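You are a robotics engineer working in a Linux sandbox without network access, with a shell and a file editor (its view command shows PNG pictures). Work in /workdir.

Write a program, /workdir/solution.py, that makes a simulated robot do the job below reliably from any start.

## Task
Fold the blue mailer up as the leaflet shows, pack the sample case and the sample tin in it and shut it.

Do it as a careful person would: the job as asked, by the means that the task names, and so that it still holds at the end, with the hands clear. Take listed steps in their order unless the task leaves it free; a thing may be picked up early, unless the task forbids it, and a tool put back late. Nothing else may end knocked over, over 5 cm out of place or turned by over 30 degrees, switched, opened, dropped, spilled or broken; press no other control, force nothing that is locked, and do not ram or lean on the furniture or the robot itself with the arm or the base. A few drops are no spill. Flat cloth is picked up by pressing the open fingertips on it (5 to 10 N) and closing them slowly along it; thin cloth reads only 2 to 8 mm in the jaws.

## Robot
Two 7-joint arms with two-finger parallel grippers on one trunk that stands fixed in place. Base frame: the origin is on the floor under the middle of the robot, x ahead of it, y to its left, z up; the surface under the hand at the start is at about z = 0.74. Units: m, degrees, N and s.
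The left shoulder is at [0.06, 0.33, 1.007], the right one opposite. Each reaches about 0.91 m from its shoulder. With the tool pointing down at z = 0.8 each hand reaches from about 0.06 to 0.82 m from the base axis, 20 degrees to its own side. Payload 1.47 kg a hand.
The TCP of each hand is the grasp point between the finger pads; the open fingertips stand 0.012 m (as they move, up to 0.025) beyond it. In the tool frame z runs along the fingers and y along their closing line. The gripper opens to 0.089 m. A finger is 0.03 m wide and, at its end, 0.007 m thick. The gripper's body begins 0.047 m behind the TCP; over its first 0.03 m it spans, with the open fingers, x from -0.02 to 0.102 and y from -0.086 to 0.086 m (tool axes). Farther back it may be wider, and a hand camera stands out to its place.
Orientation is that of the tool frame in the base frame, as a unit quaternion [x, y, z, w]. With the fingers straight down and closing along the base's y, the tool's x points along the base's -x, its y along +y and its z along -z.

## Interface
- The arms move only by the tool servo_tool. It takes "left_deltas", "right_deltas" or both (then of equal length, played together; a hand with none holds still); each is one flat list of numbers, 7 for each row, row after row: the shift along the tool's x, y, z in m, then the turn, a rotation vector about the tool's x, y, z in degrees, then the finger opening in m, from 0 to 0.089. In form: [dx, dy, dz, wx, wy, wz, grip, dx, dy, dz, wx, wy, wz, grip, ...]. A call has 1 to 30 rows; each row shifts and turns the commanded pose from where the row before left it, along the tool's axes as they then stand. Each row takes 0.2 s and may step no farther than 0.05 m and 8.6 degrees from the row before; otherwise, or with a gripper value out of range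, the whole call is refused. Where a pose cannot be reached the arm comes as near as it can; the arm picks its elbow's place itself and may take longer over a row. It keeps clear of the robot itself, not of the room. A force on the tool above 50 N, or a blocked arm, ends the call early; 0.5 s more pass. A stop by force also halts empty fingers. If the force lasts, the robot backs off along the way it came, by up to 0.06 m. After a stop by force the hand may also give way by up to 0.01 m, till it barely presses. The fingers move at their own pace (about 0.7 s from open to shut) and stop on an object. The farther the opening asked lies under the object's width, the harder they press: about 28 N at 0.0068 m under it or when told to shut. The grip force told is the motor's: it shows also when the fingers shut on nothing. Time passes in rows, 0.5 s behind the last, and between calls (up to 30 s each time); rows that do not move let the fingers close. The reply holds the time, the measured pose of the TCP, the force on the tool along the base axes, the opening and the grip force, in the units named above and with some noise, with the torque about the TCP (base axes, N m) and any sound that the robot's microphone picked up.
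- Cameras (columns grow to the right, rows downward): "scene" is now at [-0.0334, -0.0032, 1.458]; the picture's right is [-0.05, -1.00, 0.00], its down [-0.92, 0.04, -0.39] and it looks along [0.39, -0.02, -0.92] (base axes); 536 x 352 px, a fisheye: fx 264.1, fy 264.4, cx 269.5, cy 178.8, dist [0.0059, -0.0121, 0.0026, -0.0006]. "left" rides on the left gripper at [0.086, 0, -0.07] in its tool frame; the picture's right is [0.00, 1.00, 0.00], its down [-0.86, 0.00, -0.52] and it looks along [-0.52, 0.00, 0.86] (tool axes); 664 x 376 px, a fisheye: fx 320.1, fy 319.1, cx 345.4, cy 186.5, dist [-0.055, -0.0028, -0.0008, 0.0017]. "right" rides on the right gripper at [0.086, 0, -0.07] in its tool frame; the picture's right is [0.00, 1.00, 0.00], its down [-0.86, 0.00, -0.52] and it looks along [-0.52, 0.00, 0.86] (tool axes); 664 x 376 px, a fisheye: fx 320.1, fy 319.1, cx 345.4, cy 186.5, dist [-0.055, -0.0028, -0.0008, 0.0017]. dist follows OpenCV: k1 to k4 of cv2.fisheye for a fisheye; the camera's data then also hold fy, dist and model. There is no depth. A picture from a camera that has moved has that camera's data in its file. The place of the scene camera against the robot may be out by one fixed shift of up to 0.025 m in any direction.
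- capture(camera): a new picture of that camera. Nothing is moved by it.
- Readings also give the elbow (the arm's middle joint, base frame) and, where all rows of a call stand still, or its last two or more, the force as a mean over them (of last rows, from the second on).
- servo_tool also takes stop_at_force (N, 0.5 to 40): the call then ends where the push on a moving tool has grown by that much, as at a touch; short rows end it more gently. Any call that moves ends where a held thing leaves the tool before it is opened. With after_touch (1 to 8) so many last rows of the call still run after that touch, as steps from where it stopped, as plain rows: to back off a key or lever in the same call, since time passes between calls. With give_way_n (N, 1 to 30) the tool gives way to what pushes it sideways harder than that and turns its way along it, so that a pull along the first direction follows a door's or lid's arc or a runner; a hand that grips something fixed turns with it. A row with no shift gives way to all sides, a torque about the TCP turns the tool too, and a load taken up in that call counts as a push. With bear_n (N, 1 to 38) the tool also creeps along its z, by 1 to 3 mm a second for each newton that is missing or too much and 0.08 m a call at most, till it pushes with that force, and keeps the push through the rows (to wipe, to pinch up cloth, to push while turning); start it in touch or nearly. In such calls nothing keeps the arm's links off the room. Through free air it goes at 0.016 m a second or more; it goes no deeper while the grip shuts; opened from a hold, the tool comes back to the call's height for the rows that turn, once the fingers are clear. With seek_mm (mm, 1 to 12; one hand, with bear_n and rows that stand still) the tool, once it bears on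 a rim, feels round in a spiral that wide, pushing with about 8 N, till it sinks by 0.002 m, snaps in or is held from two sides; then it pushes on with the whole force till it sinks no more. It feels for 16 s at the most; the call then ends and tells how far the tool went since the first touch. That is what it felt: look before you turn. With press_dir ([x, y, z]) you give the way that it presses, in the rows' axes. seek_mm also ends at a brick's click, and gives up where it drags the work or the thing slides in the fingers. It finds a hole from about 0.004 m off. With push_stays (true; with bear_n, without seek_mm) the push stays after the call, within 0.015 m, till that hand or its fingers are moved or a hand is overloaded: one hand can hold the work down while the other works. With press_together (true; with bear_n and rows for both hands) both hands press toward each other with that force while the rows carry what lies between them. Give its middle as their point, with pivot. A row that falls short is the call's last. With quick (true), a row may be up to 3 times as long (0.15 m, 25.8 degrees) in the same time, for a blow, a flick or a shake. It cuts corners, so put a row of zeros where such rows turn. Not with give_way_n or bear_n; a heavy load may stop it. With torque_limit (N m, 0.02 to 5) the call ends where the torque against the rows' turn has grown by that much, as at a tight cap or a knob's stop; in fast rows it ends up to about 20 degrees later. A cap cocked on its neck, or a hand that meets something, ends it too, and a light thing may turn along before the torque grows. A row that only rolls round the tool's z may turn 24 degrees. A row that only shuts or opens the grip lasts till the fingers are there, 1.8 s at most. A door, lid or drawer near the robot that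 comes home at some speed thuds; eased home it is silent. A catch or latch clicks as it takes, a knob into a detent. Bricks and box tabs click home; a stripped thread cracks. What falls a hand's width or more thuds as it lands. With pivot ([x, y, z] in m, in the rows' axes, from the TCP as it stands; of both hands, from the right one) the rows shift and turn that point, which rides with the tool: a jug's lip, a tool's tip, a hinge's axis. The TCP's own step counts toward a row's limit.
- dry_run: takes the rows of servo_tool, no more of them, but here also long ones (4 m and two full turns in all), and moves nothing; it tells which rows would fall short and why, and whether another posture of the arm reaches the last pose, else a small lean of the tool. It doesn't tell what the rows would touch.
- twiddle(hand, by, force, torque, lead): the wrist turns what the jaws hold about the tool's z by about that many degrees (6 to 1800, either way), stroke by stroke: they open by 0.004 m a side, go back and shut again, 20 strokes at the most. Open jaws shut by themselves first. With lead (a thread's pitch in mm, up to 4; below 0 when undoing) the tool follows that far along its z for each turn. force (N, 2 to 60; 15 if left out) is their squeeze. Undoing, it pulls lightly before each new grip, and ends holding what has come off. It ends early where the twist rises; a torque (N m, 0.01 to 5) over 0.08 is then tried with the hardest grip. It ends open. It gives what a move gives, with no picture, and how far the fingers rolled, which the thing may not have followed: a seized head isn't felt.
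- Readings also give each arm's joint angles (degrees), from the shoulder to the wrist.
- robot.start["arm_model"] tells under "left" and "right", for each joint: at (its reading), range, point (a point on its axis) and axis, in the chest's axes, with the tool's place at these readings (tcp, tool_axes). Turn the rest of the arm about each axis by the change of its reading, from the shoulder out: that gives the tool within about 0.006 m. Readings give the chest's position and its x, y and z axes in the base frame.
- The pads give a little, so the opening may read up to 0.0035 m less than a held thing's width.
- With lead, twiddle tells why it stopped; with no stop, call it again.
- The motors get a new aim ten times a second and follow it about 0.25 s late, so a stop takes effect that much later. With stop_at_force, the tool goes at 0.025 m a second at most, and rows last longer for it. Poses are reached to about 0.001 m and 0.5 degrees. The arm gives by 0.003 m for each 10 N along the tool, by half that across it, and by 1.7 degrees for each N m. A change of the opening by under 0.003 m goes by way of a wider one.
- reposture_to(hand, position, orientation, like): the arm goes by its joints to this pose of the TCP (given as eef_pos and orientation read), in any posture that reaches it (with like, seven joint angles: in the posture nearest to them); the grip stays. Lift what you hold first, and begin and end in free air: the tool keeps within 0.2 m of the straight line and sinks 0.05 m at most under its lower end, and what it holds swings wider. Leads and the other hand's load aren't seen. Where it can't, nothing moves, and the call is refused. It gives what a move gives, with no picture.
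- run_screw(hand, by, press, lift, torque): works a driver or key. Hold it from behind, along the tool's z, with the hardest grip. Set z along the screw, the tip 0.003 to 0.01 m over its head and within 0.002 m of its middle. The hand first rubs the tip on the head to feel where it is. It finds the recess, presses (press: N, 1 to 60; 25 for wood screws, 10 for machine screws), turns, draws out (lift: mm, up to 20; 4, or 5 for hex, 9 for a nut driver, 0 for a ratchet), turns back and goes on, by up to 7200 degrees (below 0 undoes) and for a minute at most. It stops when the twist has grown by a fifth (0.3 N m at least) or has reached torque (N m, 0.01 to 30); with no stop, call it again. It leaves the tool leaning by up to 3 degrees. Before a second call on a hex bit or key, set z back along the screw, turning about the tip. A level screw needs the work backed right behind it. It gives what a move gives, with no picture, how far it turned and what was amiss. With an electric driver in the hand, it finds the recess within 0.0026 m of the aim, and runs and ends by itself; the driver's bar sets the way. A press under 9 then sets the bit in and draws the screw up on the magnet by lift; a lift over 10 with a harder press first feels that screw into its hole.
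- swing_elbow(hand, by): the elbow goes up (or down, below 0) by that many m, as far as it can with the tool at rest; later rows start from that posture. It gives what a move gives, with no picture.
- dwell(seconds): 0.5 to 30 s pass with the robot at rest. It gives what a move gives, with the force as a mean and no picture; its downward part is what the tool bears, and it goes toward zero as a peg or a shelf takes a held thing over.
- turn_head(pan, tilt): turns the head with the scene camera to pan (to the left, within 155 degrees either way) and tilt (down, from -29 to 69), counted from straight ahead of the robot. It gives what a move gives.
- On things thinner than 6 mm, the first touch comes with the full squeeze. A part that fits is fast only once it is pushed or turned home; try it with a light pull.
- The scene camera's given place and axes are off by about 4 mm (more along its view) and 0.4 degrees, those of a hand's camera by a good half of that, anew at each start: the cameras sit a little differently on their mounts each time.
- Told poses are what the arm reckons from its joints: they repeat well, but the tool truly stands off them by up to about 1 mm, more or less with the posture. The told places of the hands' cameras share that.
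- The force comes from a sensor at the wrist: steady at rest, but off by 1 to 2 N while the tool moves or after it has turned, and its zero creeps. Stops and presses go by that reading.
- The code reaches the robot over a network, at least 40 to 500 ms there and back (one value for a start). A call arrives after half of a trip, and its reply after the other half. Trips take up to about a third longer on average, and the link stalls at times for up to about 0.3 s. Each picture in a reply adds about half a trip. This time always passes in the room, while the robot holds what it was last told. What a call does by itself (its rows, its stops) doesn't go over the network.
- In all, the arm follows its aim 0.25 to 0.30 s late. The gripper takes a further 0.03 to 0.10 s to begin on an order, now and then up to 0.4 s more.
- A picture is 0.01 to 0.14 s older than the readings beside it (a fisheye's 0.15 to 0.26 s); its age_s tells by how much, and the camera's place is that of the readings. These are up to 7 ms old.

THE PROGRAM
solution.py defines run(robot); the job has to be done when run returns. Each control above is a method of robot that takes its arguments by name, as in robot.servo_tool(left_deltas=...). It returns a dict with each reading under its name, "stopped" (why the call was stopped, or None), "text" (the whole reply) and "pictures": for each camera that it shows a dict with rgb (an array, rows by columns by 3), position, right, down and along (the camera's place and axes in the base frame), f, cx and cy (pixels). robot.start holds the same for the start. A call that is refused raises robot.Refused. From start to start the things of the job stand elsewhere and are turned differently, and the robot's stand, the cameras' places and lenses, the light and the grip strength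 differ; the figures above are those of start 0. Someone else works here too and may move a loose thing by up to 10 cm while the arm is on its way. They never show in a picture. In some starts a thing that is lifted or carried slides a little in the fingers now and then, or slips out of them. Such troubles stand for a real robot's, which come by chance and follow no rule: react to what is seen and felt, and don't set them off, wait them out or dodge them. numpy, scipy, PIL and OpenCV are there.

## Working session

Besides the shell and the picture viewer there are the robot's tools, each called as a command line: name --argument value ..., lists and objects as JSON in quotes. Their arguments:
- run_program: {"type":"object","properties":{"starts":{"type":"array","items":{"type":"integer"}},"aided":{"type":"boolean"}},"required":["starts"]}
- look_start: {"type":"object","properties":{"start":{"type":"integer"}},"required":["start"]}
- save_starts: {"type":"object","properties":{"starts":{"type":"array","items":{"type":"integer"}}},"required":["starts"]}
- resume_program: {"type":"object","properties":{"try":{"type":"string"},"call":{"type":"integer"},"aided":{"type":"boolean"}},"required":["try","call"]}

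Start 0 reads:
clock: 0.0
left_eef_pos: [0.4991, 0.6015, 1.0159]
left_orientation: [0.0, 1.0, 0.0, -0.001]
left_force: [0.0, 0.0, 0.0]
left_moment: [0.0, 0.0, 0.0]
left_opening: 0.0887
left_grip_force: 0.1
left_joint angles: [-0.6, 8.9, -33.6, 99.7, 5.1, 73.0, 144.6]
left_elbow: [0.148, 0.3599, 1.2899]
right_eef_pos: [0.5717, -0.3362, 0.9785]
right_orientation: [0.001, 1.0, 0.0, 0.0]
right_force: [0.0, 0.0, 0.0]
right_moment: [0.0, 0.0, 0.0]
right_opening: 0.0887
right_grip_force: 0.1
right_joint angles: [110.0, -42.7, -89.1, 103.0, -43.4, 81.0, -150.4]
right_elbow: [0.1771, -0.4982, 1.2232]
chest position: [-0.0001, -0.0, 1.007]
chest axes: [[1.0, 0.0, 0.0], [0.0, 1.0, 0.0], [0.0, 0.0, 1.0]]
head pan, tilt: [-2.7, 66.9]
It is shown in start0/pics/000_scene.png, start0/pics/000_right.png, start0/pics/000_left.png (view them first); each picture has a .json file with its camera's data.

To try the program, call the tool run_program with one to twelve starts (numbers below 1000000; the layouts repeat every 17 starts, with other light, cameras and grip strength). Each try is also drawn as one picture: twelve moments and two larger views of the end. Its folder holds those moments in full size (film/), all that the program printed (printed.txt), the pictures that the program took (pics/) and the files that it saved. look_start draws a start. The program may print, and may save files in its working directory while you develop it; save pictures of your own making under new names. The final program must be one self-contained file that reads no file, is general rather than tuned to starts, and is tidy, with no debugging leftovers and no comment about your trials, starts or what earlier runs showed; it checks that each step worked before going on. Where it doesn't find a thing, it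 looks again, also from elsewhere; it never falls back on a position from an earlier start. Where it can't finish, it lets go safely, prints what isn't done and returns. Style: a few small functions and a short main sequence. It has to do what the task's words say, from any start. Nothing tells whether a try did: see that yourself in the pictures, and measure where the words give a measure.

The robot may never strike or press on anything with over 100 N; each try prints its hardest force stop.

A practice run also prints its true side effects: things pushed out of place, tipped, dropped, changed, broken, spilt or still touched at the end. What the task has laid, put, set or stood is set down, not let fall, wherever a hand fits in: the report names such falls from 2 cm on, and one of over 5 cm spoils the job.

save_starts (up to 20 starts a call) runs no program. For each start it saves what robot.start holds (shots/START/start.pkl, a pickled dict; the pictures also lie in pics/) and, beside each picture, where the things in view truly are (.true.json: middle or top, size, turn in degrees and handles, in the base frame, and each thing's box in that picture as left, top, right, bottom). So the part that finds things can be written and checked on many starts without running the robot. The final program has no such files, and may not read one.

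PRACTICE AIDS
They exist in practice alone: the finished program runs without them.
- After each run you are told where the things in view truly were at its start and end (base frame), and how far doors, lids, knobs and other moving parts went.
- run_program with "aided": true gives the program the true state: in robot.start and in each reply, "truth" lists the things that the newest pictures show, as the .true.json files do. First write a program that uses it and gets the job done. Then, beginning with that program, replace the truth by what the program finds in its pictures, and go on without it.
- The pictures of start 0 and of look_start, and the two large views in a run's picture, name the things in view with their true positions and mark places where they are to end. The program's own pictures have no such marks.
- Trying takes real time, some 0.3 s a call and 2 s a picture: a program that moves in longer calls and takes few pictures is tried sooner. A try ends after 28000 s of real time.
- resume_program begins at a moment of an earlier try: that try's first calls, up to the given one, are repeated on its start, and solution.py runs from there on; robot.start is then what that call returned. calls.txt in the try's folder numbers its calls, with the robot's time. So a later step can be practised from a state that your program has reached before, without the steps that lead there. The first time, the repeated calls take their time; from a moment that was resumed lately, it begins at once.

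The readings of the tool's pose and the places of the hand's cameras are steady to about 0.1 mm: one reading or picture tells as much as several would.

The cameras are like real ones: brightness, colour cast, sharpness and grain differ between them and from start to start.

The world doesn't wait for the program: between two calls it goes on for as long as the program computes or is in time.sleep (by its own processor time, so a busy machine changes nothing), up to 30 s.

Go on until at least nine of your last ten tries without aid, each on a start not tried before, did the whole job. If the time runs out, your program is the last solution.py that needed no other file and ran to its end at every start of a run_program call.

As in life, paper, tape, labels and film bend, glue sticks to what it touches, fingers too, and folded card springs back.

```bash
cd /workdir && ls -laR . | head -50 && cat start0/pics/*.json && nproc && free -g && python3 -c "import cv2,numpy,scipy;print(cv2.__version__,numpy.__version__,scipy.__version__)"
```

```text
.:
total 16
drwxr-xr-x  4 agent agent 4096 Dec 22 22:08 .
drwxr-xr-x 22 root  root  4096 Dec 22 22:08 ..
drwxr-xr-x  2 agent agent 4096 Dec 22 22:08 pics
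drwxr-xr-x  3 agent agent 4096 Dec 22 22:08 start0

./pics:
total 8
drwxr-xr-x 2 agent agent 4096 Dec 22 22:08 .
drwxr-xr-x 4 agent agent 4096 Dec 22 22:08 ..

./start0:
total 12
drwxr-xr-x 3 agent agent 4096 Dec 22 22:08 .
drwxr-xr-x 4 agent agent 4096 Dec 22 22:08 ..
drwxr-xr-x 2 agent agent 4096 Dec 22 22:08 pics

./start0/pics:
total 1000
drwxr-xr-x 2 agent agent   4096 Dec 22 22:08 .
drwxr-xr-x 3 agent agent   4096 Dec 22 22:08 ..
-rw-r--r-- 1 agent agent    273 Jan  1  1970 000_left.json
-rw-r--r-- 1 agent agent 352750 Jan  1  1970 000_left.png
-rw-r--r-- 1 agent agent    270 Jan  1  1970 000_right.json
-rw-r--r-- 1 agent agent 373139 Jan  1  1970 000_right.png
-rw-r--r-- 1 agent agent    277 Jan  1  1970 000_scene.json
-rw-r--r-- 1 agent agent 270282 Jan  1  1970 000_scene.png
{"position": [0.4131, 0.6011, 1.0859], "right": [-0.0002, 1.0, 0.0014], "down": [0.8569, -0.0005, 0.5154], "along": [0.5154, 0.0014, -0.8569], "f": 320.1, "cx": 345.4, "cy": 186.5, "fy": 319.1, "dist": [-0.055, -0.0028, -0.0008, 0.0017], "model": "fisheye", "age_s": 0.184}{"position": [0.4849, -0.3349, 1.049], "right": [0.0009, 1.0, 0.0008], "down": [0.8559, -0.0011, 0.517], "along": [0.517, 0.0002, -0.8559], "f": 320.1, "cx": 345.4, "cy": 186.5, "fy": 319.1, "dist": [-0.055, -0.0028, -0.0008, 0.0017], "model": "fisheye", "age_s": 0.175}{"position": [-0.0334, -0.0032, 1.458], "right": [-0.0473, -0.9989, 0.0], "down": [-0.9186, 0.0435, -0.3929], "along": [0.3924, -0.0186, -0.9196], "f": 264.1, "cx": 269.5, "cy": 178.8, "fy": 264.4, "dist": [0.0059, -0.0121, 0.0026, -0.0006], "model": "fisheye", "age_s": 0.223}2
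               total        used        free      shared  buff/cache   available
Mem:               3           0           3           0           0           3
Swap:              0           0           0
4.12.0 2.3.5 1.16.1
```

View /workdir/start0/pics/000_scene.png

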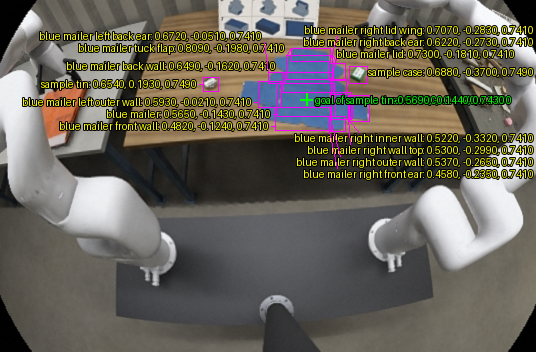

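View /workdir/start0/pics/000_right.png

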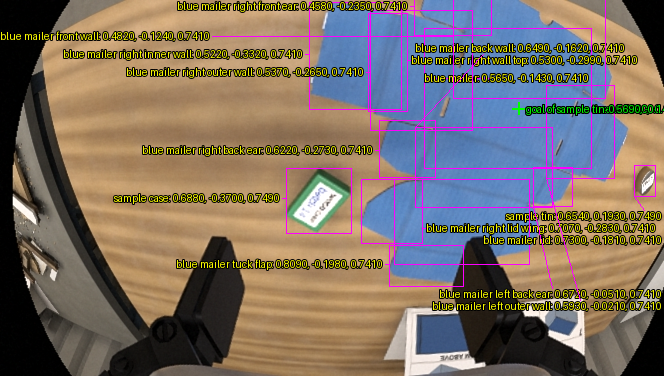

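View /workdir/start0/pics/000_left.png

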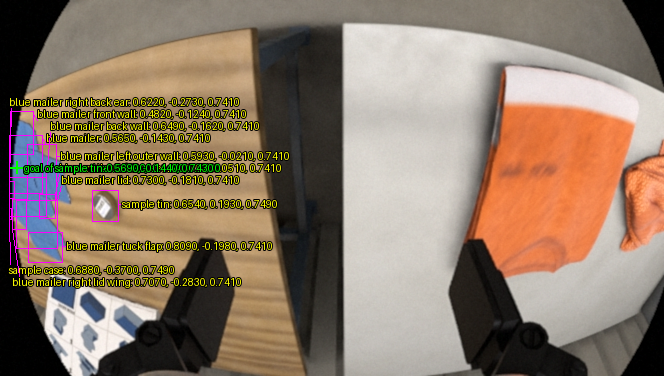

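save_starts --starts '[0,1,2,3,4,5,6,7,8,9,10,11,12,13,14,15,16]'

```text
shots/0: start.pkl, pics/000_scene.true.json, pics/000_right.true.json, pics/000_left.true.json
shots/1: start.pkl, pics/000_scene.true.json, pics/000_right.true.json, pics/000_left.true.json
shots/2: start.pkl, pics/000_scene.true.json, pics/000_right.true.json, pics/000_left.true.json
shots/3: start.pkl, pics/000_scene.true.json, pics/000_right.true.json, pics/000_left.true.json
shots/4: start.pkl, pics/000_scene.true.json, pics/000_right.true.json, pics/000_left.true.json
shots/5: start.pkl, pics/000_scene.true.json, pics/000_right.true.json, pics/000_left.true.json
shots/6: start.pkl, pics/000_scene.true.json, pics/000_right.true.json, pics/000_left.true.json
shots/7: start.pkl, pics/000_scene.true.json, pics/000_right.true.json, pics/000_left.true.json
shots/8: start.pkl, pics/000_scene.true.json, pics/000_right.true.json, pics/000_left.true.json
shots/9: start.pkl, pics/000_scene.true.json, pics/000_right.true.json, pics/000_left.true.json
shots/10: start.pkl, pics/000_scene.true.json, pics/000_right.true.json, pics/000_left.true.json
shots/11: start.pkl, pics/000_scene.true.json, pics/000_right.true.json, pics/000_left.true.json
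shots/12: start.pkl, pics/000_scene.true.json, pics/000_right.true.json, pics/000_left.true.json
shots/13: start.pkl, pics/000_scene.true.json, pics/000_right.true.json, pics/000_left.true.json
shots/14: start.pkl, pics/000_scene.true.json, pics/000_right.true.json, pics/000_left.true.json
shots/15: start.pkl, pics/000_scene.true.json, pics/000_right.true.json, pics/000_left.true.json
shots/16: start.pkl, pics/000_scene.true.json, pics/000_right.true.json, pics/000_left.true.json
```

```bash
cd /workdir && ls shots/0 shots/0/pics && cat shots/0/pics/000_scene.true.json && echo && cat shots/0/pics/000_right.true.json | head -c 1500; python3 -c "
import pickle
d=pickle.load(open('shots/0/start.pkl','rb'))
for k,v in d.items():
    if k=='pictures':
        for c,p in v.items(): print(c,{a:(b if a!='rgb' else b.shape) for a,b in p.items()})
    else: print(k,':',v)
"
```

```text
shots/0:
pics
start.pkl

shots/0/pics:
000_left.json
000_left.png
000_left.true.json
000_right.json
000_right.png
000_right.true.json
000_scene.json
000_scene.png
000_scene.true.json
{"time_s": 0.0, "things": [{"name": "blue mailer", "centre": [0.565, -0.143, 0.741], "size": [0.186, 0.108, 0.003], "yaw": -103.0, "tilt": 0, "foot_top_z": [0.74, 0.743], "box": [277, 83, 334, 116]}, {"name": "sample case", "centre": [0.688, -0.37, 0.749], "size": [0.07, 0.045, 0.018], "yaw": -36.0, "tilt": 0, "foot_top_z": [0.74, 0.758], "box": [349, 66, 367, 83]}, {"name": "blue mailer inside", "top": [0.569, -0.144, 0.743], "size": [0.142, 0.081], "yaw": -103.0}, {"name": "sample tin", "centre": [0.654, 0.193, 0.749], "size": [0.052, 0.052, 0.018], "yaw": 126.0, "tilt": 0, "foot_top_z": [0.74, 0.758], "box": [203, 77, 218, 91]}, {"name": "blue mailer right inner wall", "centre": [0.522, -0.332, 0.741], "handles": [[0.517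, -0.355, 0.741]], "moves": "turns", "axis": [-0.98, 0.22, 0.0], "pivot": [0.529, -0.302, 0.741], "now": 0.0, "shut_open": [90.0, 0.0], "box": [349, 95, 369, 121]}, {"name": "blue mailer right wall top", "centre": [0.53, -0.299, 0.741], "moves": "turns", "axis": [-0.98, 0.22, 0.0], "pivot": [0.531, -0.296, 0.741], "now": 0.0, "shut_open": [90.0, 0.0], "box": [348, 95, 352, 118]}, {"name": "blue mailer right outer wall", "centre": [0.537, -0.265, 0.741], "moves": "turns", "axis": [-0.98, 0.22, 0.0], "pivot": [0.544, -0.234, 0.741], "now": -0.0, "shut_open": [90.0, 0.0], "box": [330, 92, 351, 119]}, {"name": "blue mailer right back ear", "centre": [0.622, -0.273, 0.741], "handles": [[0.614, -0.289, 0.741]], "moves": "turns", "axis": [-0.98, 0.22, 0.0], "pivot": [0.629, -0.25, 0.741], "now": 0.0, "shut_open": [90.0, 0.0], "box": [331, 79, 346, 94]}, {"name": "blue mailer right lid wing", "centre": [0.707, -0.283, 0.741], "handles": [[0.712, -0.308, 0.741]], "moves": "turns", "axis": [-0.98, 0.22, 0.0], "pivot": [0.711, -0.26, 0.741], "now": 0.0, "shut_open": [90.0, 0.0], "box": [329, 63, 345, 80]}, {"name": "blue mailer right front ear", "centre": [0.458, -0.235, 0.741], "handles": [[0.458, -0.254, 0.741]], "moves": "turns", "axis": [-0.98, 0.22, 0.0], "pivot": [0.461, -0.212, 0.741], "now": -0.0, "shut_open": [90.0, 0.0], "box": [329, 116, 345, 131]}, {"name": "blue mailer back wall", "centre": [0.649, -0.162, 0.741], "moves": "turns", "axis": [-0.22, -0.98, 0.0], "pivot": [0.618, -0.155, 0.741], "now": -0.0, "shut_open": [90.0, 0.0], "box": [282, 72, 333, 92]}, {"name": "blue mailer lid", "centre": [0.73, -0.181, 0.741], "moves": "turns", "axis": [-0.22, -0.98, 0.0], "pivot": [0.679, -0.169, 0.741], "now": -0.0, "shut_open": [90.0, 0.0], "box": [286, 55, 332, 79]}, {"name":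 "blue mailer front wall", "centre": [0.482, -0.124, 0.741], "moves": "turns", "axis": [0.22, 0.98, 0.0], "pivot": [0.512, -0.131, 0.741], "now": 0.0, "shut_open": [90.0, 0.0], "box": [275, 107, 331, 130]}, {"name": "blue mailer tuck flap", "centre": [0.809, -0.198, 0.741], "handles": [[0.828, -0.203, 0.741]], "moves": "turns", "axis": [-0.22, -0.98, 0.0], "pivot": [0.781, -0.192, 0.741], "now": -0.0, "shut_open": [90.0, 0.0], "box": [291, 48, 330, 61]}, {"name": "blue mailer left back ear", "centre": [0.672, -0.051, 0.741], "handles": [[0.673, -0.032, 0.741]], "moves": "turns", "axis": [0.98, -0.22, 0.0], "pivot": [0.669, -0.074, 0.741], "now": 0.0, "shut_open": [90.0, 0.0], "box": [268, 72, 285, 83]}, {"name": "blue mailer left outer wall", "centre": [0.593, -0.021, 0.741], "moves": "turns", "axis": [0.98, -0.22, 0.0], "pivot": [0.586, -0.052, 0.741], "now": -0.0, "shut_open": [90.0, 0.0], "box": [258, 81, 281, 107]}]}
{"time_s": 0.0, "things": [{"name": "blue mailer", "centre": [0.565, -0.143, 0.741], "size": [0.186, 0.108, 0.003], "yaw": -103.0, "tilt": 0, "foot_top_z": [0.74, 0.743], "box": [424, 28, 591, 168]}, {"name": "sample case", "centre": [0.688, -0.37, 0.749], "size": [0.07, 0.045, 0.018], "yaw": -36.0, "tilt": 0, "foot_top_z": [0.74, 0.758], "box": [286, 168, 351, 233]}, {"name": "blue mailer inside", "top": [0.569, -0.144, 0.743], "size": [0.142, 0.081], "yaw": -103.0}, {"name": "sample tin", "centre": [0.654, 0.193, 0.749], "size": [0.052, 0.052, 0.018], "yaw": 126.0, "tilt": 0, "foot_top_z": [0.74, 0.758], "box": [634, 165, 655, 196]}, {"name": "blue mailer right inner wall", "centre": [0.522, -0.332, 0.741], "handles": [[0.517, -0.355, 0.741]], "moves": "turns", "axis": [-0.98, 0.22, 0.0], "pivot": [0.529, -0.302, 0.741], "now": 0.0, "shut_open": [90.0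, 0.0], "box": [309, 2, 401, 109]}, {"name": "blue mailer right wall top", "centre": [0.53, -0.299, 0.741], "moves": "turns", "axis": [-0.98, 0.22, 0.0], "pivot": [0.531, -0.296, 0.741], "now": 0.0, "shut_open": [90.0, 0.0], "box": [368, 13, 407, 111]}, {"name": "blue mailer right outer wall", "centre": [0.537, -0.265, 0.741], "moves": "turns", "axis": [-0.98, 0.22, 0.0], "pivot": [0.544, -0.234, 0.741], "now": -0.0, "shut_open": [90.0, 0.0], "box": [370, 10, 472, 130]}, {"name": "blue mailer right back ear", "centre": [0.622, -0.273, 0.741], "handles": [[0.614, -0.289, 0.741]], "moves": "turns", "axis": [-0.98, 0.22, 0.0], "pistopped : None
text : clock: 0.0
left_eef_pos: [0.4991, 0.6015, 1.0159]
left_orientation: [0.0, 1.0, 0.0, -0.001]
left_force: [0.0, 0.0, 0.0]
left_moment: [0.0, 0.0, 0.0]
left_opening: 0.0887
left_grip_force: 0.1
left_joint angles: [-0.6, 8.9, -33.6, 99.7, 5.1, 73.0, 144.6]
left_elbow: [0.148, 0.3599, 1.2899]
right_eef_pos: [0.5717, -0.3362, 0.9785]
right_orientation: [0.001, 1.0, 0.0, 0.0]
right_force: [0.0, 0.0, 0.0]
right_moment: [0.0, 0.0, 0.0]
right_opening: 0.0887
right_grip_force: 0.1
right_joint angles: [110.0, -42.7, -89.1, 103.0, -43.4, 81.0, -150.4]
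right_elbow: [0.1771, -0.4982, 1.2232]
chest position: [-0.0001, -0.0, 1.007]
chest axes: [[1.0, 0.0, 0.0], [0.0, 1.0, 0.0], [0.0, 0.0, 1.0]]
head pan, tilt: [-2.7, 66.9]
clock : 0.0
left_eef_pos : [0.4991, 0.6015, 1.0159]
left_orientation : [0.0, 1.0, 0.0, -0.001]
left_force : [0.0, 0.0, 0.0]
left_moment : [0.0, 0.0, 0.0]
left_opening : 0.0887
left_grip_force : 0.1
left_joint angles : [-0.6, 8.9, -33.6, 99.7, 5.1, 73.0, 144.6]
left_elbow : [0.148, 0.3599, 1.2899]
right_eef_pos : [0.5717, -0.3362, 0.9785]
right_orientation : [0.001, 1.0, 0.0, 0.0]
right_force : [0.0, 0.0, 0.0]
right_moment : [0.0, 0.0, 0.0]
right_opening : 0.0887
right_grip_force : 0.1
right_joint angles : [110.0, -42.7, -89.1, 103.0, -43.4, 81.0, -150.4]
right_elbow : [0.1771, -0.4982, 1.2232]
chest position : [-0.0001, -0.0, 1.007]
chest axes : [[1.0, 0.0, 0.0], [0.0, 1.0, 0.0], [0.0, 0.0, 1.0]]
head pan, tilt : [-2.7, 66.9]
scene {'position': array([-0.0334, -0.0032,  1.458 ]), 'right': array([-0.0473, -0.9989,  0.    ]), 'down': array([-0.9186,  0.0435, -0.3929]), 'along': array([ 0.3924, -0.0186, -0.9196]), 'f': 264.1, 'cx': 269.5, 'cy': 178.8, 'fy': 264.4, 'dist': array([ 0.0059, -0.0121,  0.0026, -0.0006]), 'model': 'fisheye', 'age_s': 0.223, 'rgb': (352, 536, 3)}
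right {'position': array([ 0.4849, -0.3349,  1.049 ]), 'right': array([9.e-04, 1.e+00, 8.e-04]), 'down': array([ 0.8559, -0.0011,  0.517 ]), 'along': array([ 5.170e-01,  2.000e-04, -8.559e-01]), 'f': 320.1, 'cx': 345.4, 'cy': 186.5, 'fy': 319.1, 'dist': array([-0.055 , -0.0028, -0.0008,  0.0017]), 'model': 'fisheye', 'age_s': 0.175, 'rgb': (376, 664, 3)}
left {'position': array([0.4131, 0.6011, 1.0859]), 'right': array([-2.0e-04,  1.0e+00,  1.4e-03]), 'down': array([ 8.569e-01, -5.000e-04,  5.154e-01]), 'along': array([ 0.5154,  0.0014, -0.8569]), 'f': 320.1, 'cx': 345.4, 'cy': 186.5, 'fy': 319.1, 'dist': array([-0.055 , -0.0028, -0.0008,  0.0017]), 'model': 'fisheye', 'age_s': 0.184, 'rgb': (376, 664, 3)}
arm_model : {'left': {'at': [-0.59, 8.94, -33.65, 99.69, 5.07, 72.96, 144.58], 'range': [[-175.0, 175.0], [-116.0, 118.0], [-175.0, 175.0], [-3.0, 181.0], [-175.0, 175.0], [-95.0, 178.0], [-175.0, 175.0]], 'point': [[0.06, 0.33, 0.0], [0.06, 0.33, 0.0], [0.1055, 0.3305, 0.2894], [0.1484, 0.36, 0.2827], [0.4376, 0.5573, 0.2558], [0.4376, 0.5573, 0.2558], [0.4994, 0.6014, 0.1588]], 'axis': [[0.0, 0.0, -1.0], [-0.0103, 0.9999, 0.0], [-0.1554, -0.0016, -0.9879], [-0.5559, 0.8268, 0.0861], [-0.7788, -0.5543, 0.2938], [-0.5795, 0.815, 0.0015], [0.0015, -0.0008, 1.0]], 'slides': [False, False, False, False, False, False, False], 'tcp': [0.4992, 0.6015, 0.009], 'tool_axes': [[-1.0, 0.0001, 0.0015], [0.0001, 1.0, 0.0008], [-0.0015, 0.0008, -1.0]]}, 'right': {'at': [109.96, -42.73, -89.1, 103.01, -43.38, 81.04, -150.42], 'range': [[-175.0, 175.0], [-116.0, 118.0], [-175.0, 175.0], [-3.0, 181.0], [-175.0, 175.0], [-95.0, 178.0], [-175.0, 175.0]], 'point': [[0.06, -0.33, 0.0], [0.06, -0.33, 0.0], [0.1279, -0.5169, 0.2152], [0.177, -0.4984, 0.2158], [0.5053, -0.3737, 0.2184], [0.5053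, -0.3737, 0.2184], [0.5715, -0.3363, 0.1214]], 'axis': [[0.0, 0.0, 1.0], [-0.9399, -0.3414, 0.0], [0.2316, -0.6378, 0.7346], [-0.2655, 0.685, 0.6784], [0.8597, 0.4866, -0.155], [-0.4926, 0.8702, -0.0002], [0.0007, 0.0002, -1.0]], 'slides': [False, False, False, False, False, False, False], 'tcp': [0.5716, -0.3362, -0.0284], 'tool_axes': [[-1.0, 0.0012, -0.0007], [0.0012, 1.0, 0.0002], [0.0007, 0.0002, -1.0]]}}
```

```bash
cd /workdir && mkdir -p v && python3 -c "
from PIL import Image
ims=[Image.open(f'shots/{i}/pics/000_scene.png').convert('RGB') for i in range(17)]
print([i.size for i in ims])
W,H=536,352
for n,s in enumerate([ims[:9],ims[9:]]):
    m=Image.new('RGB',(W*3,H*3))
    for k,i in enumerate(s): m.paste(i,((k%3)*W,(k//3)*H))
    m.save(f'v/scenes{n}.png')
"
```

```text
[(536, 352), (536, 352), (536, 352), (536, 352), (536, 352), (536, 352), (536, 352), (536, 352), (536, 352), (536, 352), (536, 352), (536, 352), (536, 352), (536, 352), (536, 352), (536, 352), (536, 352)]
```

View /workdir/v/scenes0.png

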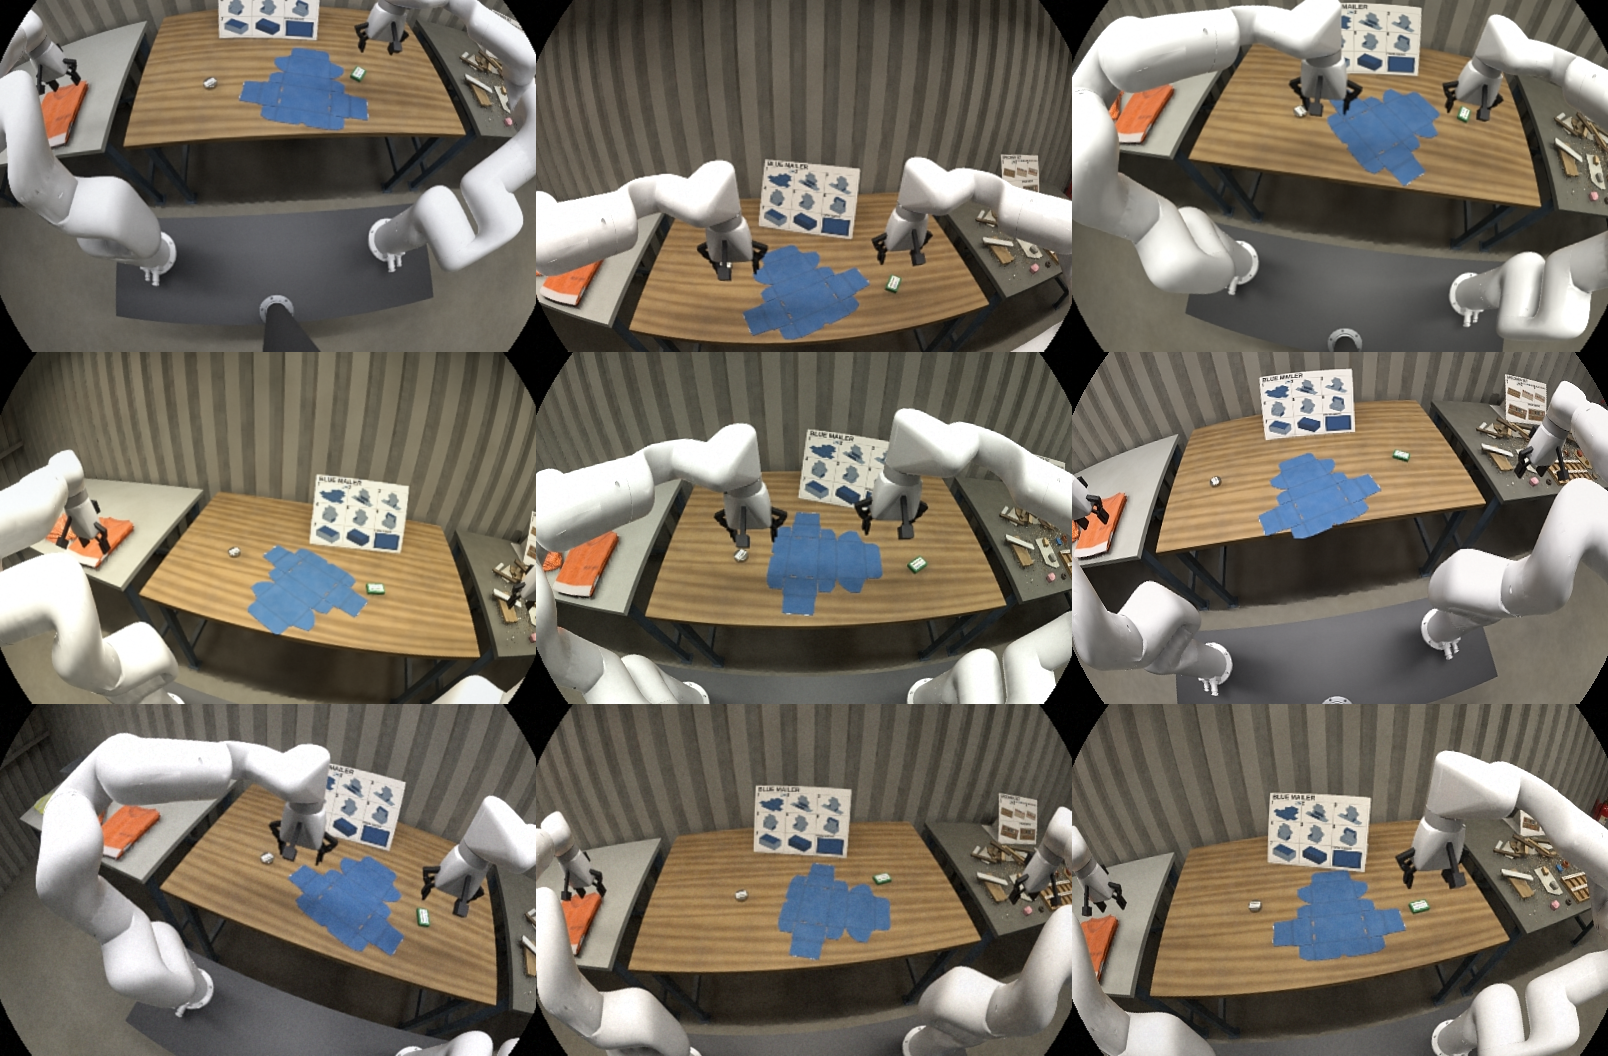

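View /workdir/v/scenes1.png

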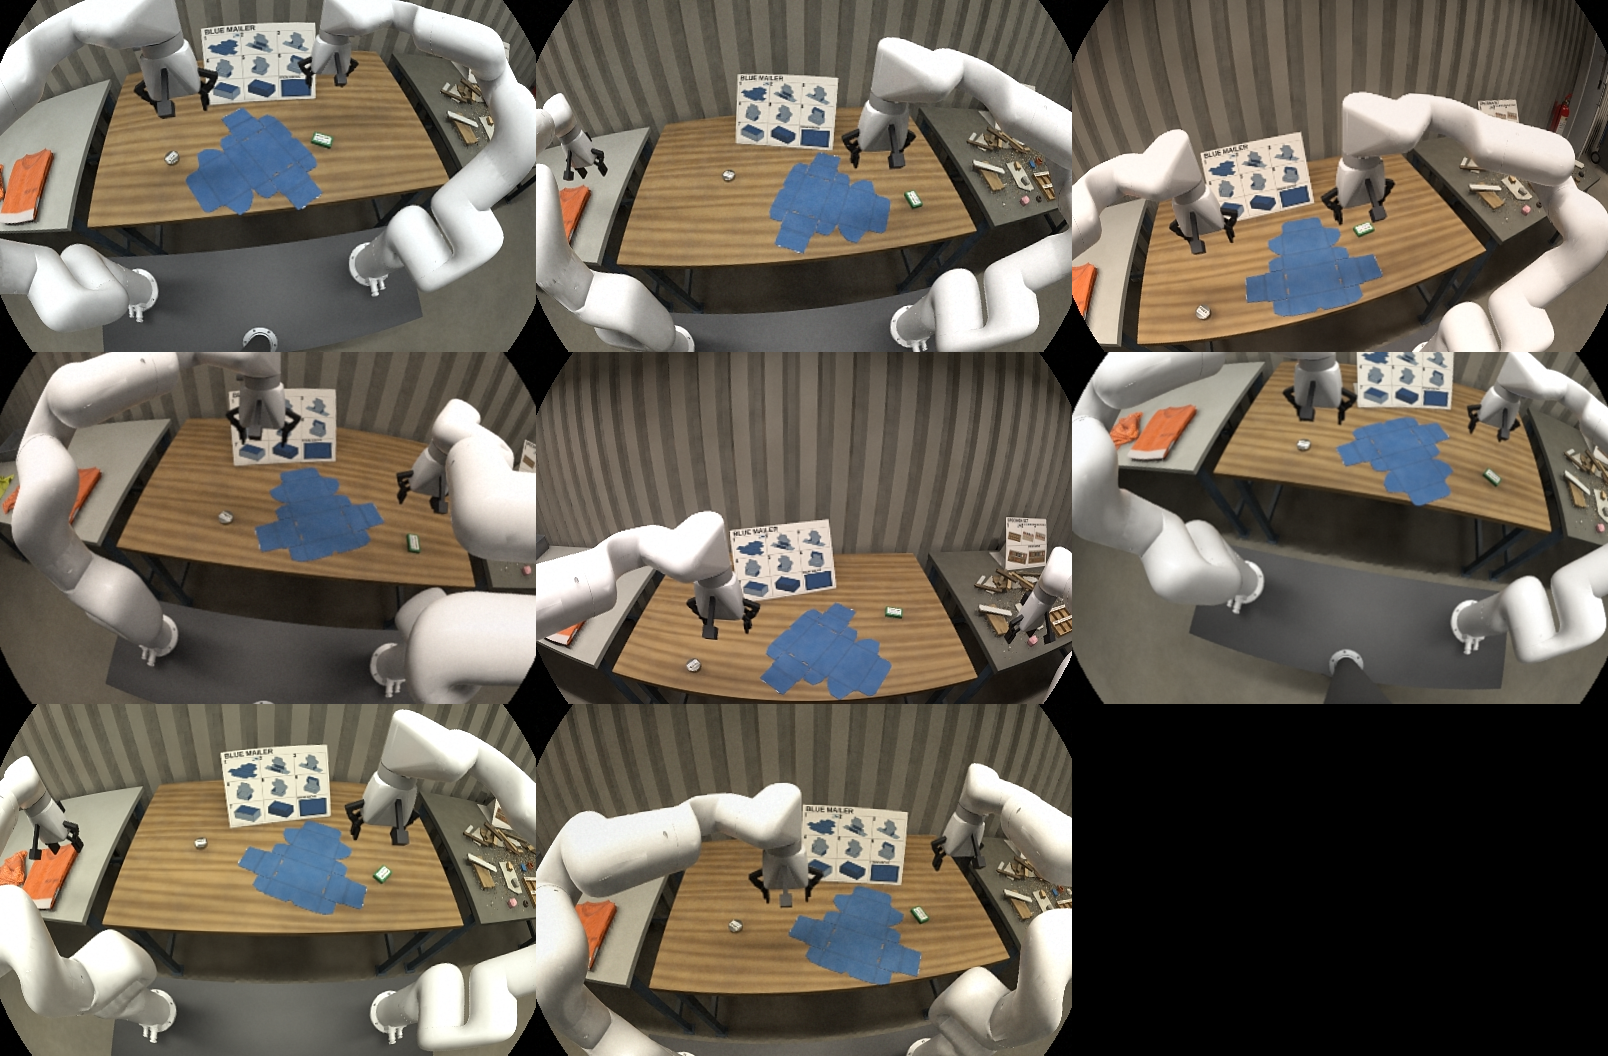

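```bash
cd /workdir && python3 -c "
import json,pickle,glob
for i in range(17):
    T={}
    for f in glob.glob(f'shots/{i}/pics/*.true.json'):
        for t in json.load(open(f))['things']: T[t['name']]=t
    d=pickle.load(open(f'shots/{i}/start.pkl','rb'))
    print(i,d['chest position'],d['head pan, tilt'],d['left_eef_pos'],d['right_eef_pos'],d['pictures']['scene']['position'])
    for n,t in T.items():
        if 'moves' not in t: print('   ',n,t.get('centre',t.get('top')),t['size'],t['yaw'])
"
```

```text
0 [-0.0001, -0.0, 1.007] [-2.7, 66.9] [0.4991, 0.6015, 1.0159] [0.5717, -0.3362, 0.9785] [-0.0334 -0.0032  1.458 ]
    blue mailer [0.565, -0.143, 0.741] [0.186, 0.108, 0.003] -103.0
    sample case [0.688, -0.37, 0.749] [0.07, 0.045, 0.018] -36.0
    blue mailer inside [0.569, -0.144, 0.743] [0.142, 0.081] -103.0
    sample tin [0.654, 0.193, 0.749] [0.052, 0.052, 0.018] 126.0
1 [0.0002, 0.0002, 1.0071] [-4.6, 30.0] [0.4497, 0.1087, 1.0151] [0.4634, -0.3147, 1.0027] [ 0.0108 -0.0092  1.5186]
    blue mailer [0.528, -0.083, 0.741] [0.186, 0.108, 0.003] -67.0
    sample case [0.554, -0.393, 0.749] [0.07, 0.045, 0.018] -35.0
    blue mailer inside [0.532, -0.082, 0.743] [0.142, 0.081] -67.0
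    sample tin [0.689, 0.225, 0.749] [0.052, 0.052, 0.018] -91.0
2 [0.0, -0.0, 1.007] [8.7, 61.5] [0.444, 0.131, 0.9799] [0.502, -0.2343, 0.9814] [-0.0254  0.0118  1.4648]
    blue mailer [0.574, 0.002, 0.741] [0.186, 0.108, 0.003] -138.0
    sample case [0.724, -0.35, 0.749] [0.07, 0.045, 0.018] 158.0
    blue mailer inside [0.577, -0.001, 0.743] [0.142, 0.081] -138.0
    sample tin [0.619, 0.27, 0.749] [0.052, 0.052, 0.018] -131.0
3 [-0.0001, 0.0001, 1.0069] [14.7, 38.3] [0.334, 0.6224, 1.0668] [0.4611, -0.6557, 0.9944] [1.3000e-03 2.7100e-02 1.5026e+00]
    blue mailer [0.69, 0.029, 0.741] [0.186, 0.108, 0.003] 61.0
    sample case [0.678, -0.218, 0.749] [0.07, 0.045, 0.018] 99.0
    blue mailer inside [0.686, 0.031, 0.743] [0.142, 0.081] 61.0
    sample tin [0.74, 0.364, 0.749] [0.052, 0.052, 0.018] 138.0
    plywood slab [0.659, -0.868, 0.758] [0.176, 0.084, 0.012] -1.0
    plastic moulding [0.689, -0.873, 0.779] [0.177, 0.032, 0.006] -115.0
    plasterboard slab [0.655, -0.881, 0.746] [0.16, 0.094, 0.012] -13.0
    old slat [0.696, -0.871, 0.77] [0.168, 0.035, 0.012] -109.0
    insulation chunk [0.495, -1.0, 0.756] [0.048, 0.037, 0.032] -75.0
4 [0.0001, 0.0001, 1.007] [-0.7, 46.6] [0.4436, 0.131, 1.0073] [0.4249, -0.1849, 1.0515] [-4.0000e-03 -1.1000e-03  1.4877e+00]
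    blue mailer [0.583, 0.009, 0.741] [0.186, 0.108, 0.003] 175.0
    sample case [0.527, -0.403, 0.749] [0.07, 0.045, 0.018] -60.0
    blue mailer inside [0.582, 0.005, 0.743] [0.142, 0.081] 175.0
    sample tin [0.579, 0.232, 0.749] [0.052, 0.052, 0.018] 151.0
5 [0.0, 0.0001, 1.0071] [-10.3, 56.6] [0.3712, 0.5817, 1.0775] [0.3334, -0.6229, 1.0622] [-0.0185 -0.0151  1.4717]
    blue mailer [0.574, -0.057, 0.741] [0.186, 0.108, 0.003] -73.0
    sample case [0.767, -0.424, 0.749] [0.07, 0.045, 0.018] -123.0
    blue mailer inside [0.578, -0.056, 0.743] [0.142, 0.081] -73.0
    sample tin [0.767, 0.364, 0.749] [0.052, 0.052, 0.018] -154.0
6 [0.0, 0.0002, 1.0071] [23.9, 51.1] [0.432, 0.1642, 0.9995] [0.413, -0.2088, 1.0251] [-0.0175  0.0374  1.4802]
    blue mailer [0.512, 0.005, 0.741] [0.186, 0.108, 0.003] -111.0
    sample case [0.571, -0.284, 0.749] [0.07, 0.045, 0.018] 11.0
    blue mailer inside [0.515, 0.003, 0.743] [0.142, 0.081] -111.0
    sample tin [0.604, 0.335, 0.749] [0.052, 0.052, 0.018] 149.0
7 [-0.0001, -0.0001, 1.0069] [-5.4, 44.8] [0.4835, 0.6248, 1.0177] [0.3114, -0.6422, 1.0533] [-0.0023 -0.0094  1.4909]
    blue mailer [0.621, -0.09, 0.741] [0.186, 0.108, 0.003] 164.0
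    sample case [0.721, -0.379, 0.749] [0.07, 0.045, 0.018] 103.0
    blue mailer inside [0.62, -0.094, 0.743] [0.142, 0.081] 164.0
    sample tin [0.681, 0.186, 0.749] [0.052, 0.052, 0.018] 105.0
8 [0.0001, 0.0, 1.0071] [-10.1, 45.9] [0.4907, 0.6144, 1.0199] [0.3746, -0.272, 1.0819] [-0.0047 -0.0174  1.4889]
    blue mailer [0.517, -0.091, 0.741] [0.186, 0.108, 0.003] -92.0
    sample case [0.544, -0.394, 0.749] [0.07, 0.045, 0.018] -86.0
    blue mailer inside [0.521, -0.091, 0.743] [0.142, 0.081] -92.0
    sample tin [0.657, 0.201, 0.749] [0.052, 0.052, 0.018] -97.0
9 [-0.0003, 0.0002, 1.0071] [-7.8, 60.1] [0.3793, 0.0962, 1.0809] [0.5356, -0.2694, 0.9774] [-0.0232 -0.0107  1.4666]
    blue mailer [0.477, -0.093, 0.741] [0.186, 0.108, 0.003] 29.0
    sample case [0.497, -0.286, 0.749] [0.07, 0.045, 0.018] -118.0
    blue mailer inside [0.475, -0.089, 0.743] [0.142, 0.081] 29.0
    sample tin [0.492, 0.232, 0.749] [0.052, 0.052, 0.018] 134.0
    leaflet [0.818, -0.109, 0.873] [0.42, 0.193, 0.265] -93.0
10 [-0.0001, 0.0002, 1.007] [-6.5, 47.2] [0.5052, 0.5916, 1.0089] [0.3994, -0.2345, 1.0606] [-0.0053 -0.0109  1.4867]
    blue mailer [0.562, -0.114, 0.741] [0.186, 0.108, 0.003] 154.0
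    sample case [0.492, -0.48, 0.749] [0.07, 0.045, 0.018] 8.0
    blue mailer inside [0.56, -0.117, 0.743] [0.142, 0.081] 154.0
    sample tin [0.683, 0.192, 0.749] [0.052, 0.052, 0.018] -119.0
11 [-0.0001, 0.0001, 1.007] [-18.9, 37.6] [0.4451, 0.1273, 1.0359] [0.4017, -0.2298, 1.0604] [-5.0000e-04 -3.4900e-02  1.5039e+00]
    blue mailer [0.451, -0.105, 0.741] [0.186, 0.108, 0.003] -95.0
    sample case [0.595, -0.343, 0.749] [0.07, 0.045, 0.018] 97.0
    blue mailer inside [0.455, -0.105, 0.743] [0.142, 0.081] -95.0
    sample tin [0.409, 0.274, 0.749] [0.052, 0.052, 0.018] -132.0
12 [-0.0002, -0.0, 1.007] [7.9, 56.0] [0.4981, 0.0814, 1.0773] [0.4252, -0.3229, 1.0084] [-0.0171  0.0117  1.4727]
    blue mailer [0.507, -0.112, 0.741] [0.186, 0.108, 0.003] -68.0
    sample case [0.468, -0.44, 0.749] [0.07, 0.045, 0.018] 178.0
    blue mailer inside [0.51, -0.111, 0.743] [0.142, 0.081] -68.0
    sample tin [0.486, 0.216, 0.749] [0.052, 0.052, 0.018] -115.0
13 [-0.0001, 0.0002, 1.007] [-0.3, 28.6] [0.4232, 0.1877, 1.035] [0.3471, -0.6096, 0.9956] [ 1.2000e-02 -5.0000e-04  1.5213e+00]
    blue mailer [0.597, -0.028, 0.741] [0.186, 0.108, 0.003] 143.0
    sample case [0.725, -0.355, 0.749] [0.07, 0.045, 0.018] -106.0
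    blue mailer inside [0.594, -0.031, 0.743] [0.142, 0.081] 143.0
    sample tin [0.464, 0.376, 0.749] [0.052, 0.052, 0.018] 141.0
    plywood slab [0.609, -0.818, 0.758] [0.176, 0.084, 0.012] -1.0
    plastic moulding [0.639, -0.823, 0.779] [0.177, 0.032, 0.006] -115.0
    plasterboard slab [0.605, -0.831, 0.746] [0.16, 0.094, 0.012] -13.0
    insulation chunk [0.445, -0.95, 0.756] [0.048, 0.037, 0.032] -75.0
14 [-0.0001, 0.0001, 1.007] [11.3, 65.2] [0.4322, 0.1633, 1.0289] [0.5573, -0.293, 0.9769] [-0.0319  0.014   1.46  ]
    blue mailer [0.675, -0.05, 0.741] [0.186, 0.108, 0.003] 122.0
    sample case [0.591, -0.43, 0.749] [0.07, 0.045, 0.018] 55.0
    blue mailer inside [0.671, -0.052, 0.743] [0.142, 0.081] 122.0
    sample tin [0.581, 0.282, 0.749] [0.052, 0.052, 0.018] -95.0
15 [0.0002, 0.0001, 1.0069] [0.7, 55.4] [0.3889, 0.5583, 1.0642] [0.4059, -0.2221, 1.0775] [-1.5500e-02  1.0000e-03  1.4735e+00]
    blue mailer [0.529, -0.096, 0.741] [0.186, 0.108, 0.003] -113.0
    sample case [0.536, -0.392, 0.749] [0.07, 0.045, 0.018] 131.0
    blue mailer inside [0.533, -0.098, 0.743] [0.142, 0.081] -113.0
    sample tin [0.672, 0.278, 0.749] [0.052, 0.052, 0.018] -75.0
16 [0.0002, 0.0, 1.0069] [-3.8, 43.9] [0.462, 0.022, 1.0063] [0.4862, -0.4209, 1.0706] [-1.2000e-03 -6.7000e-03  1.4924e+00]
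    blue mailer [0.47, -0.192, 0.741] [0.186, 0.108, 0.003] -116.0
    sample case [0.57, -0.462, 0.749] [0.07, 0.045, 0.018] -163.0
    blue mailer inside [0.474, -0.193, 0.743] [0.142, 0.081] -116.0
    sample tin [0.566, 0.215, 0.749] [0.052, 0.052, 0.018] 52.0
```

```bash
cd /workdir && mkdir -p src && cat > src/base.py <<'EOF'
import numpy as np
import cv2
from scipy.spatial.transform import Rotation as Rot

HANDS = ("left", "right")
OPEN = 0.089

def unit(v):
    v = np.asarray(v, float)
    return v / np.linalg.norm(v)

def frame(z, y):
    z = unit(z)
    y = unit(np.asarray(y, float) - np.dot(y, z) * z)
    return np.column_stack([np.cross(y, z), y, z])

class Bot:
    def __init__(self, robot):
        self.robot = robot
        self.last = dict(robot.start)
        self.pos, self.rot, self.grip = {}, {}, {}
        for h in HANDS:
            self.sync(h)
            self.grip[h] = min(OPEN, max(0, self.last[h + "_opening"]))

    def sync(self, h):
        self.pos[h] = np.array(self.last[h + "_eef_pos"], float)
        self.rot[h] = Rot.from_quat(self.last[h + "_orientation"]).as_matrix()

    def rows(self, h, poses):
        p, R = self.pos[h], self.rot[h]
        out = []
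        for q, S, g in poses:
            out += list(R.T @ (q - p)) + list(Rot.from_matrix(R.T @ S).as_rotvec(degrees=True)) + [g]
            p, R = q, S
        return [float(x) for x in out]

    def line(self, h, q, S=None, g=None, step=0.045, turn=8.0):
        p, R = self.pos[h], self.rot[h]
        q = np.asarray(q, float)
        S = R if S is None else S
        g = self.grip[h] if g is None else g
        w = Rot.from_matrix(R.T @ S).as_rotvec()
        n = int(max(1, np.ceil(np.linalg.norm(q - p) / step), np.ceil(np.degrees(np.linalg.norm(w)) / turn)))
        return [(p + (q - p) * k / n, R @ Rot.from_rotvec(w * k / n).as_matrix(), g) for k in range(1, n + 1)]

    def play(self, h, poses, **kw):
        for i in range(0, len(poses), 30):
            part = poses[i:i + 30]
            r = self.robot.servo_tool(**{h + "_deltas": self.rows(h, part)}, **kw)
            self.last.update(r)
            self.pos[h], self.rot[h], self.grip[h] = part[-1]
            if r["stopped"]:
                self.sync(h)
                break
        return r

    def go(self, h, q, S=None, g=None, step=0.045, **kw):
        return self.play(h, self.line(h, q, S, g, step), **kw)
EOF
cat > src/e1.py <<'EOF'
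def run(robot):
    b = Bot(robot)
    print([k for k in dir(robot) if not k.startswith('_')])
    D = frame([0,0,-1],[0,1,0])
    r = robot.turn_head(pan=-8, tilt=42); print(r['text']); print(r.keys(), r['pictures'].keys())
    # camera straight down over the blank
    def camdown(c, yaw=0):
        a = np.radians(31.1)
        R = Rot.from_euler('z', yaw, degrees=True).as_matrix() @ frame([-np.sin(a),0,-np.cos(a)],[0,1,0])
        return np.array(c) - R @ np.array([0.086,0,-0.07]), R
    r = b.go('right', *camdown([0.60,-0.15,1.15])); print(r['text']); print(r['pictures'].keys())
    r = robot.capture(camera='right'); print(r['text'])
    r = b.go('right', *camdown([0.53,-0.27,0.92])); robot.capture(camera='right')
    r = b.go('right', *camdown([0.72,-0.24,0.92])); robot.capture(camera='right')
    print(r['text'])
    # leaflet
    a = np.radians(35)
    R = frame([np.sin(a),0,-np.cos(a)],[0,1,0])
    for c in ([0.68,-0.05,0.98],[0.78,-0.15,0.98],[0.78,0.05,0.98],[0.74,-0.15,0.88],[0.74,0.05,0.88]):
        r = b.go('right', np.array(c) - R @ np.array([0.086,0,-0.07]), R); robot.capture(camera='right')
        print(r['text'])
    print(r.get('truth'))
EOF
cat src/base.py src/e1.py > solution.py; grep -l leaflet shots/*/pics/*.true.json; python3 - <<'EOF'
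import json,numpy as np,cv2
c=json.load(open('/workdir/shots/0/pics/000_scene.json'))
K=np.array([[c['f'],0,c['cx']],[0,c['fy'],c['cy']],[0,0,1]])
for px in [(219,38),(318,39),(125,145),(475,135),(160,0),(415,15)]:
    u=cv2.fisheye.undistortPoints(np.array([[px]],float),K,np.array(c['dist']))[0,0]
    d=np.array(c['right'])*u[0]+np.array(c['down'])*u[1]+np.array(c['along'])
    p=np.array(c['position']); print(p+d*(0.74-p[2])/d[2])
EOF
```

```text
shots/9/pics/000_left.true.json
shots/9/pics/000_right.true.json
shots/9/pics/000_scene.true.json
[0.96356781 0.17459416 0.74      ]
[ 0.93390915 -0.26384174  0.74      ]
[0.42634442 0.48496027 0.74      ]
[ 0.43081056 -0.88416053  0.74      ]
[1.47149113 0.58515013 0.74      ]
[ 1.29591048 -0.93834898  0.74      ]
```

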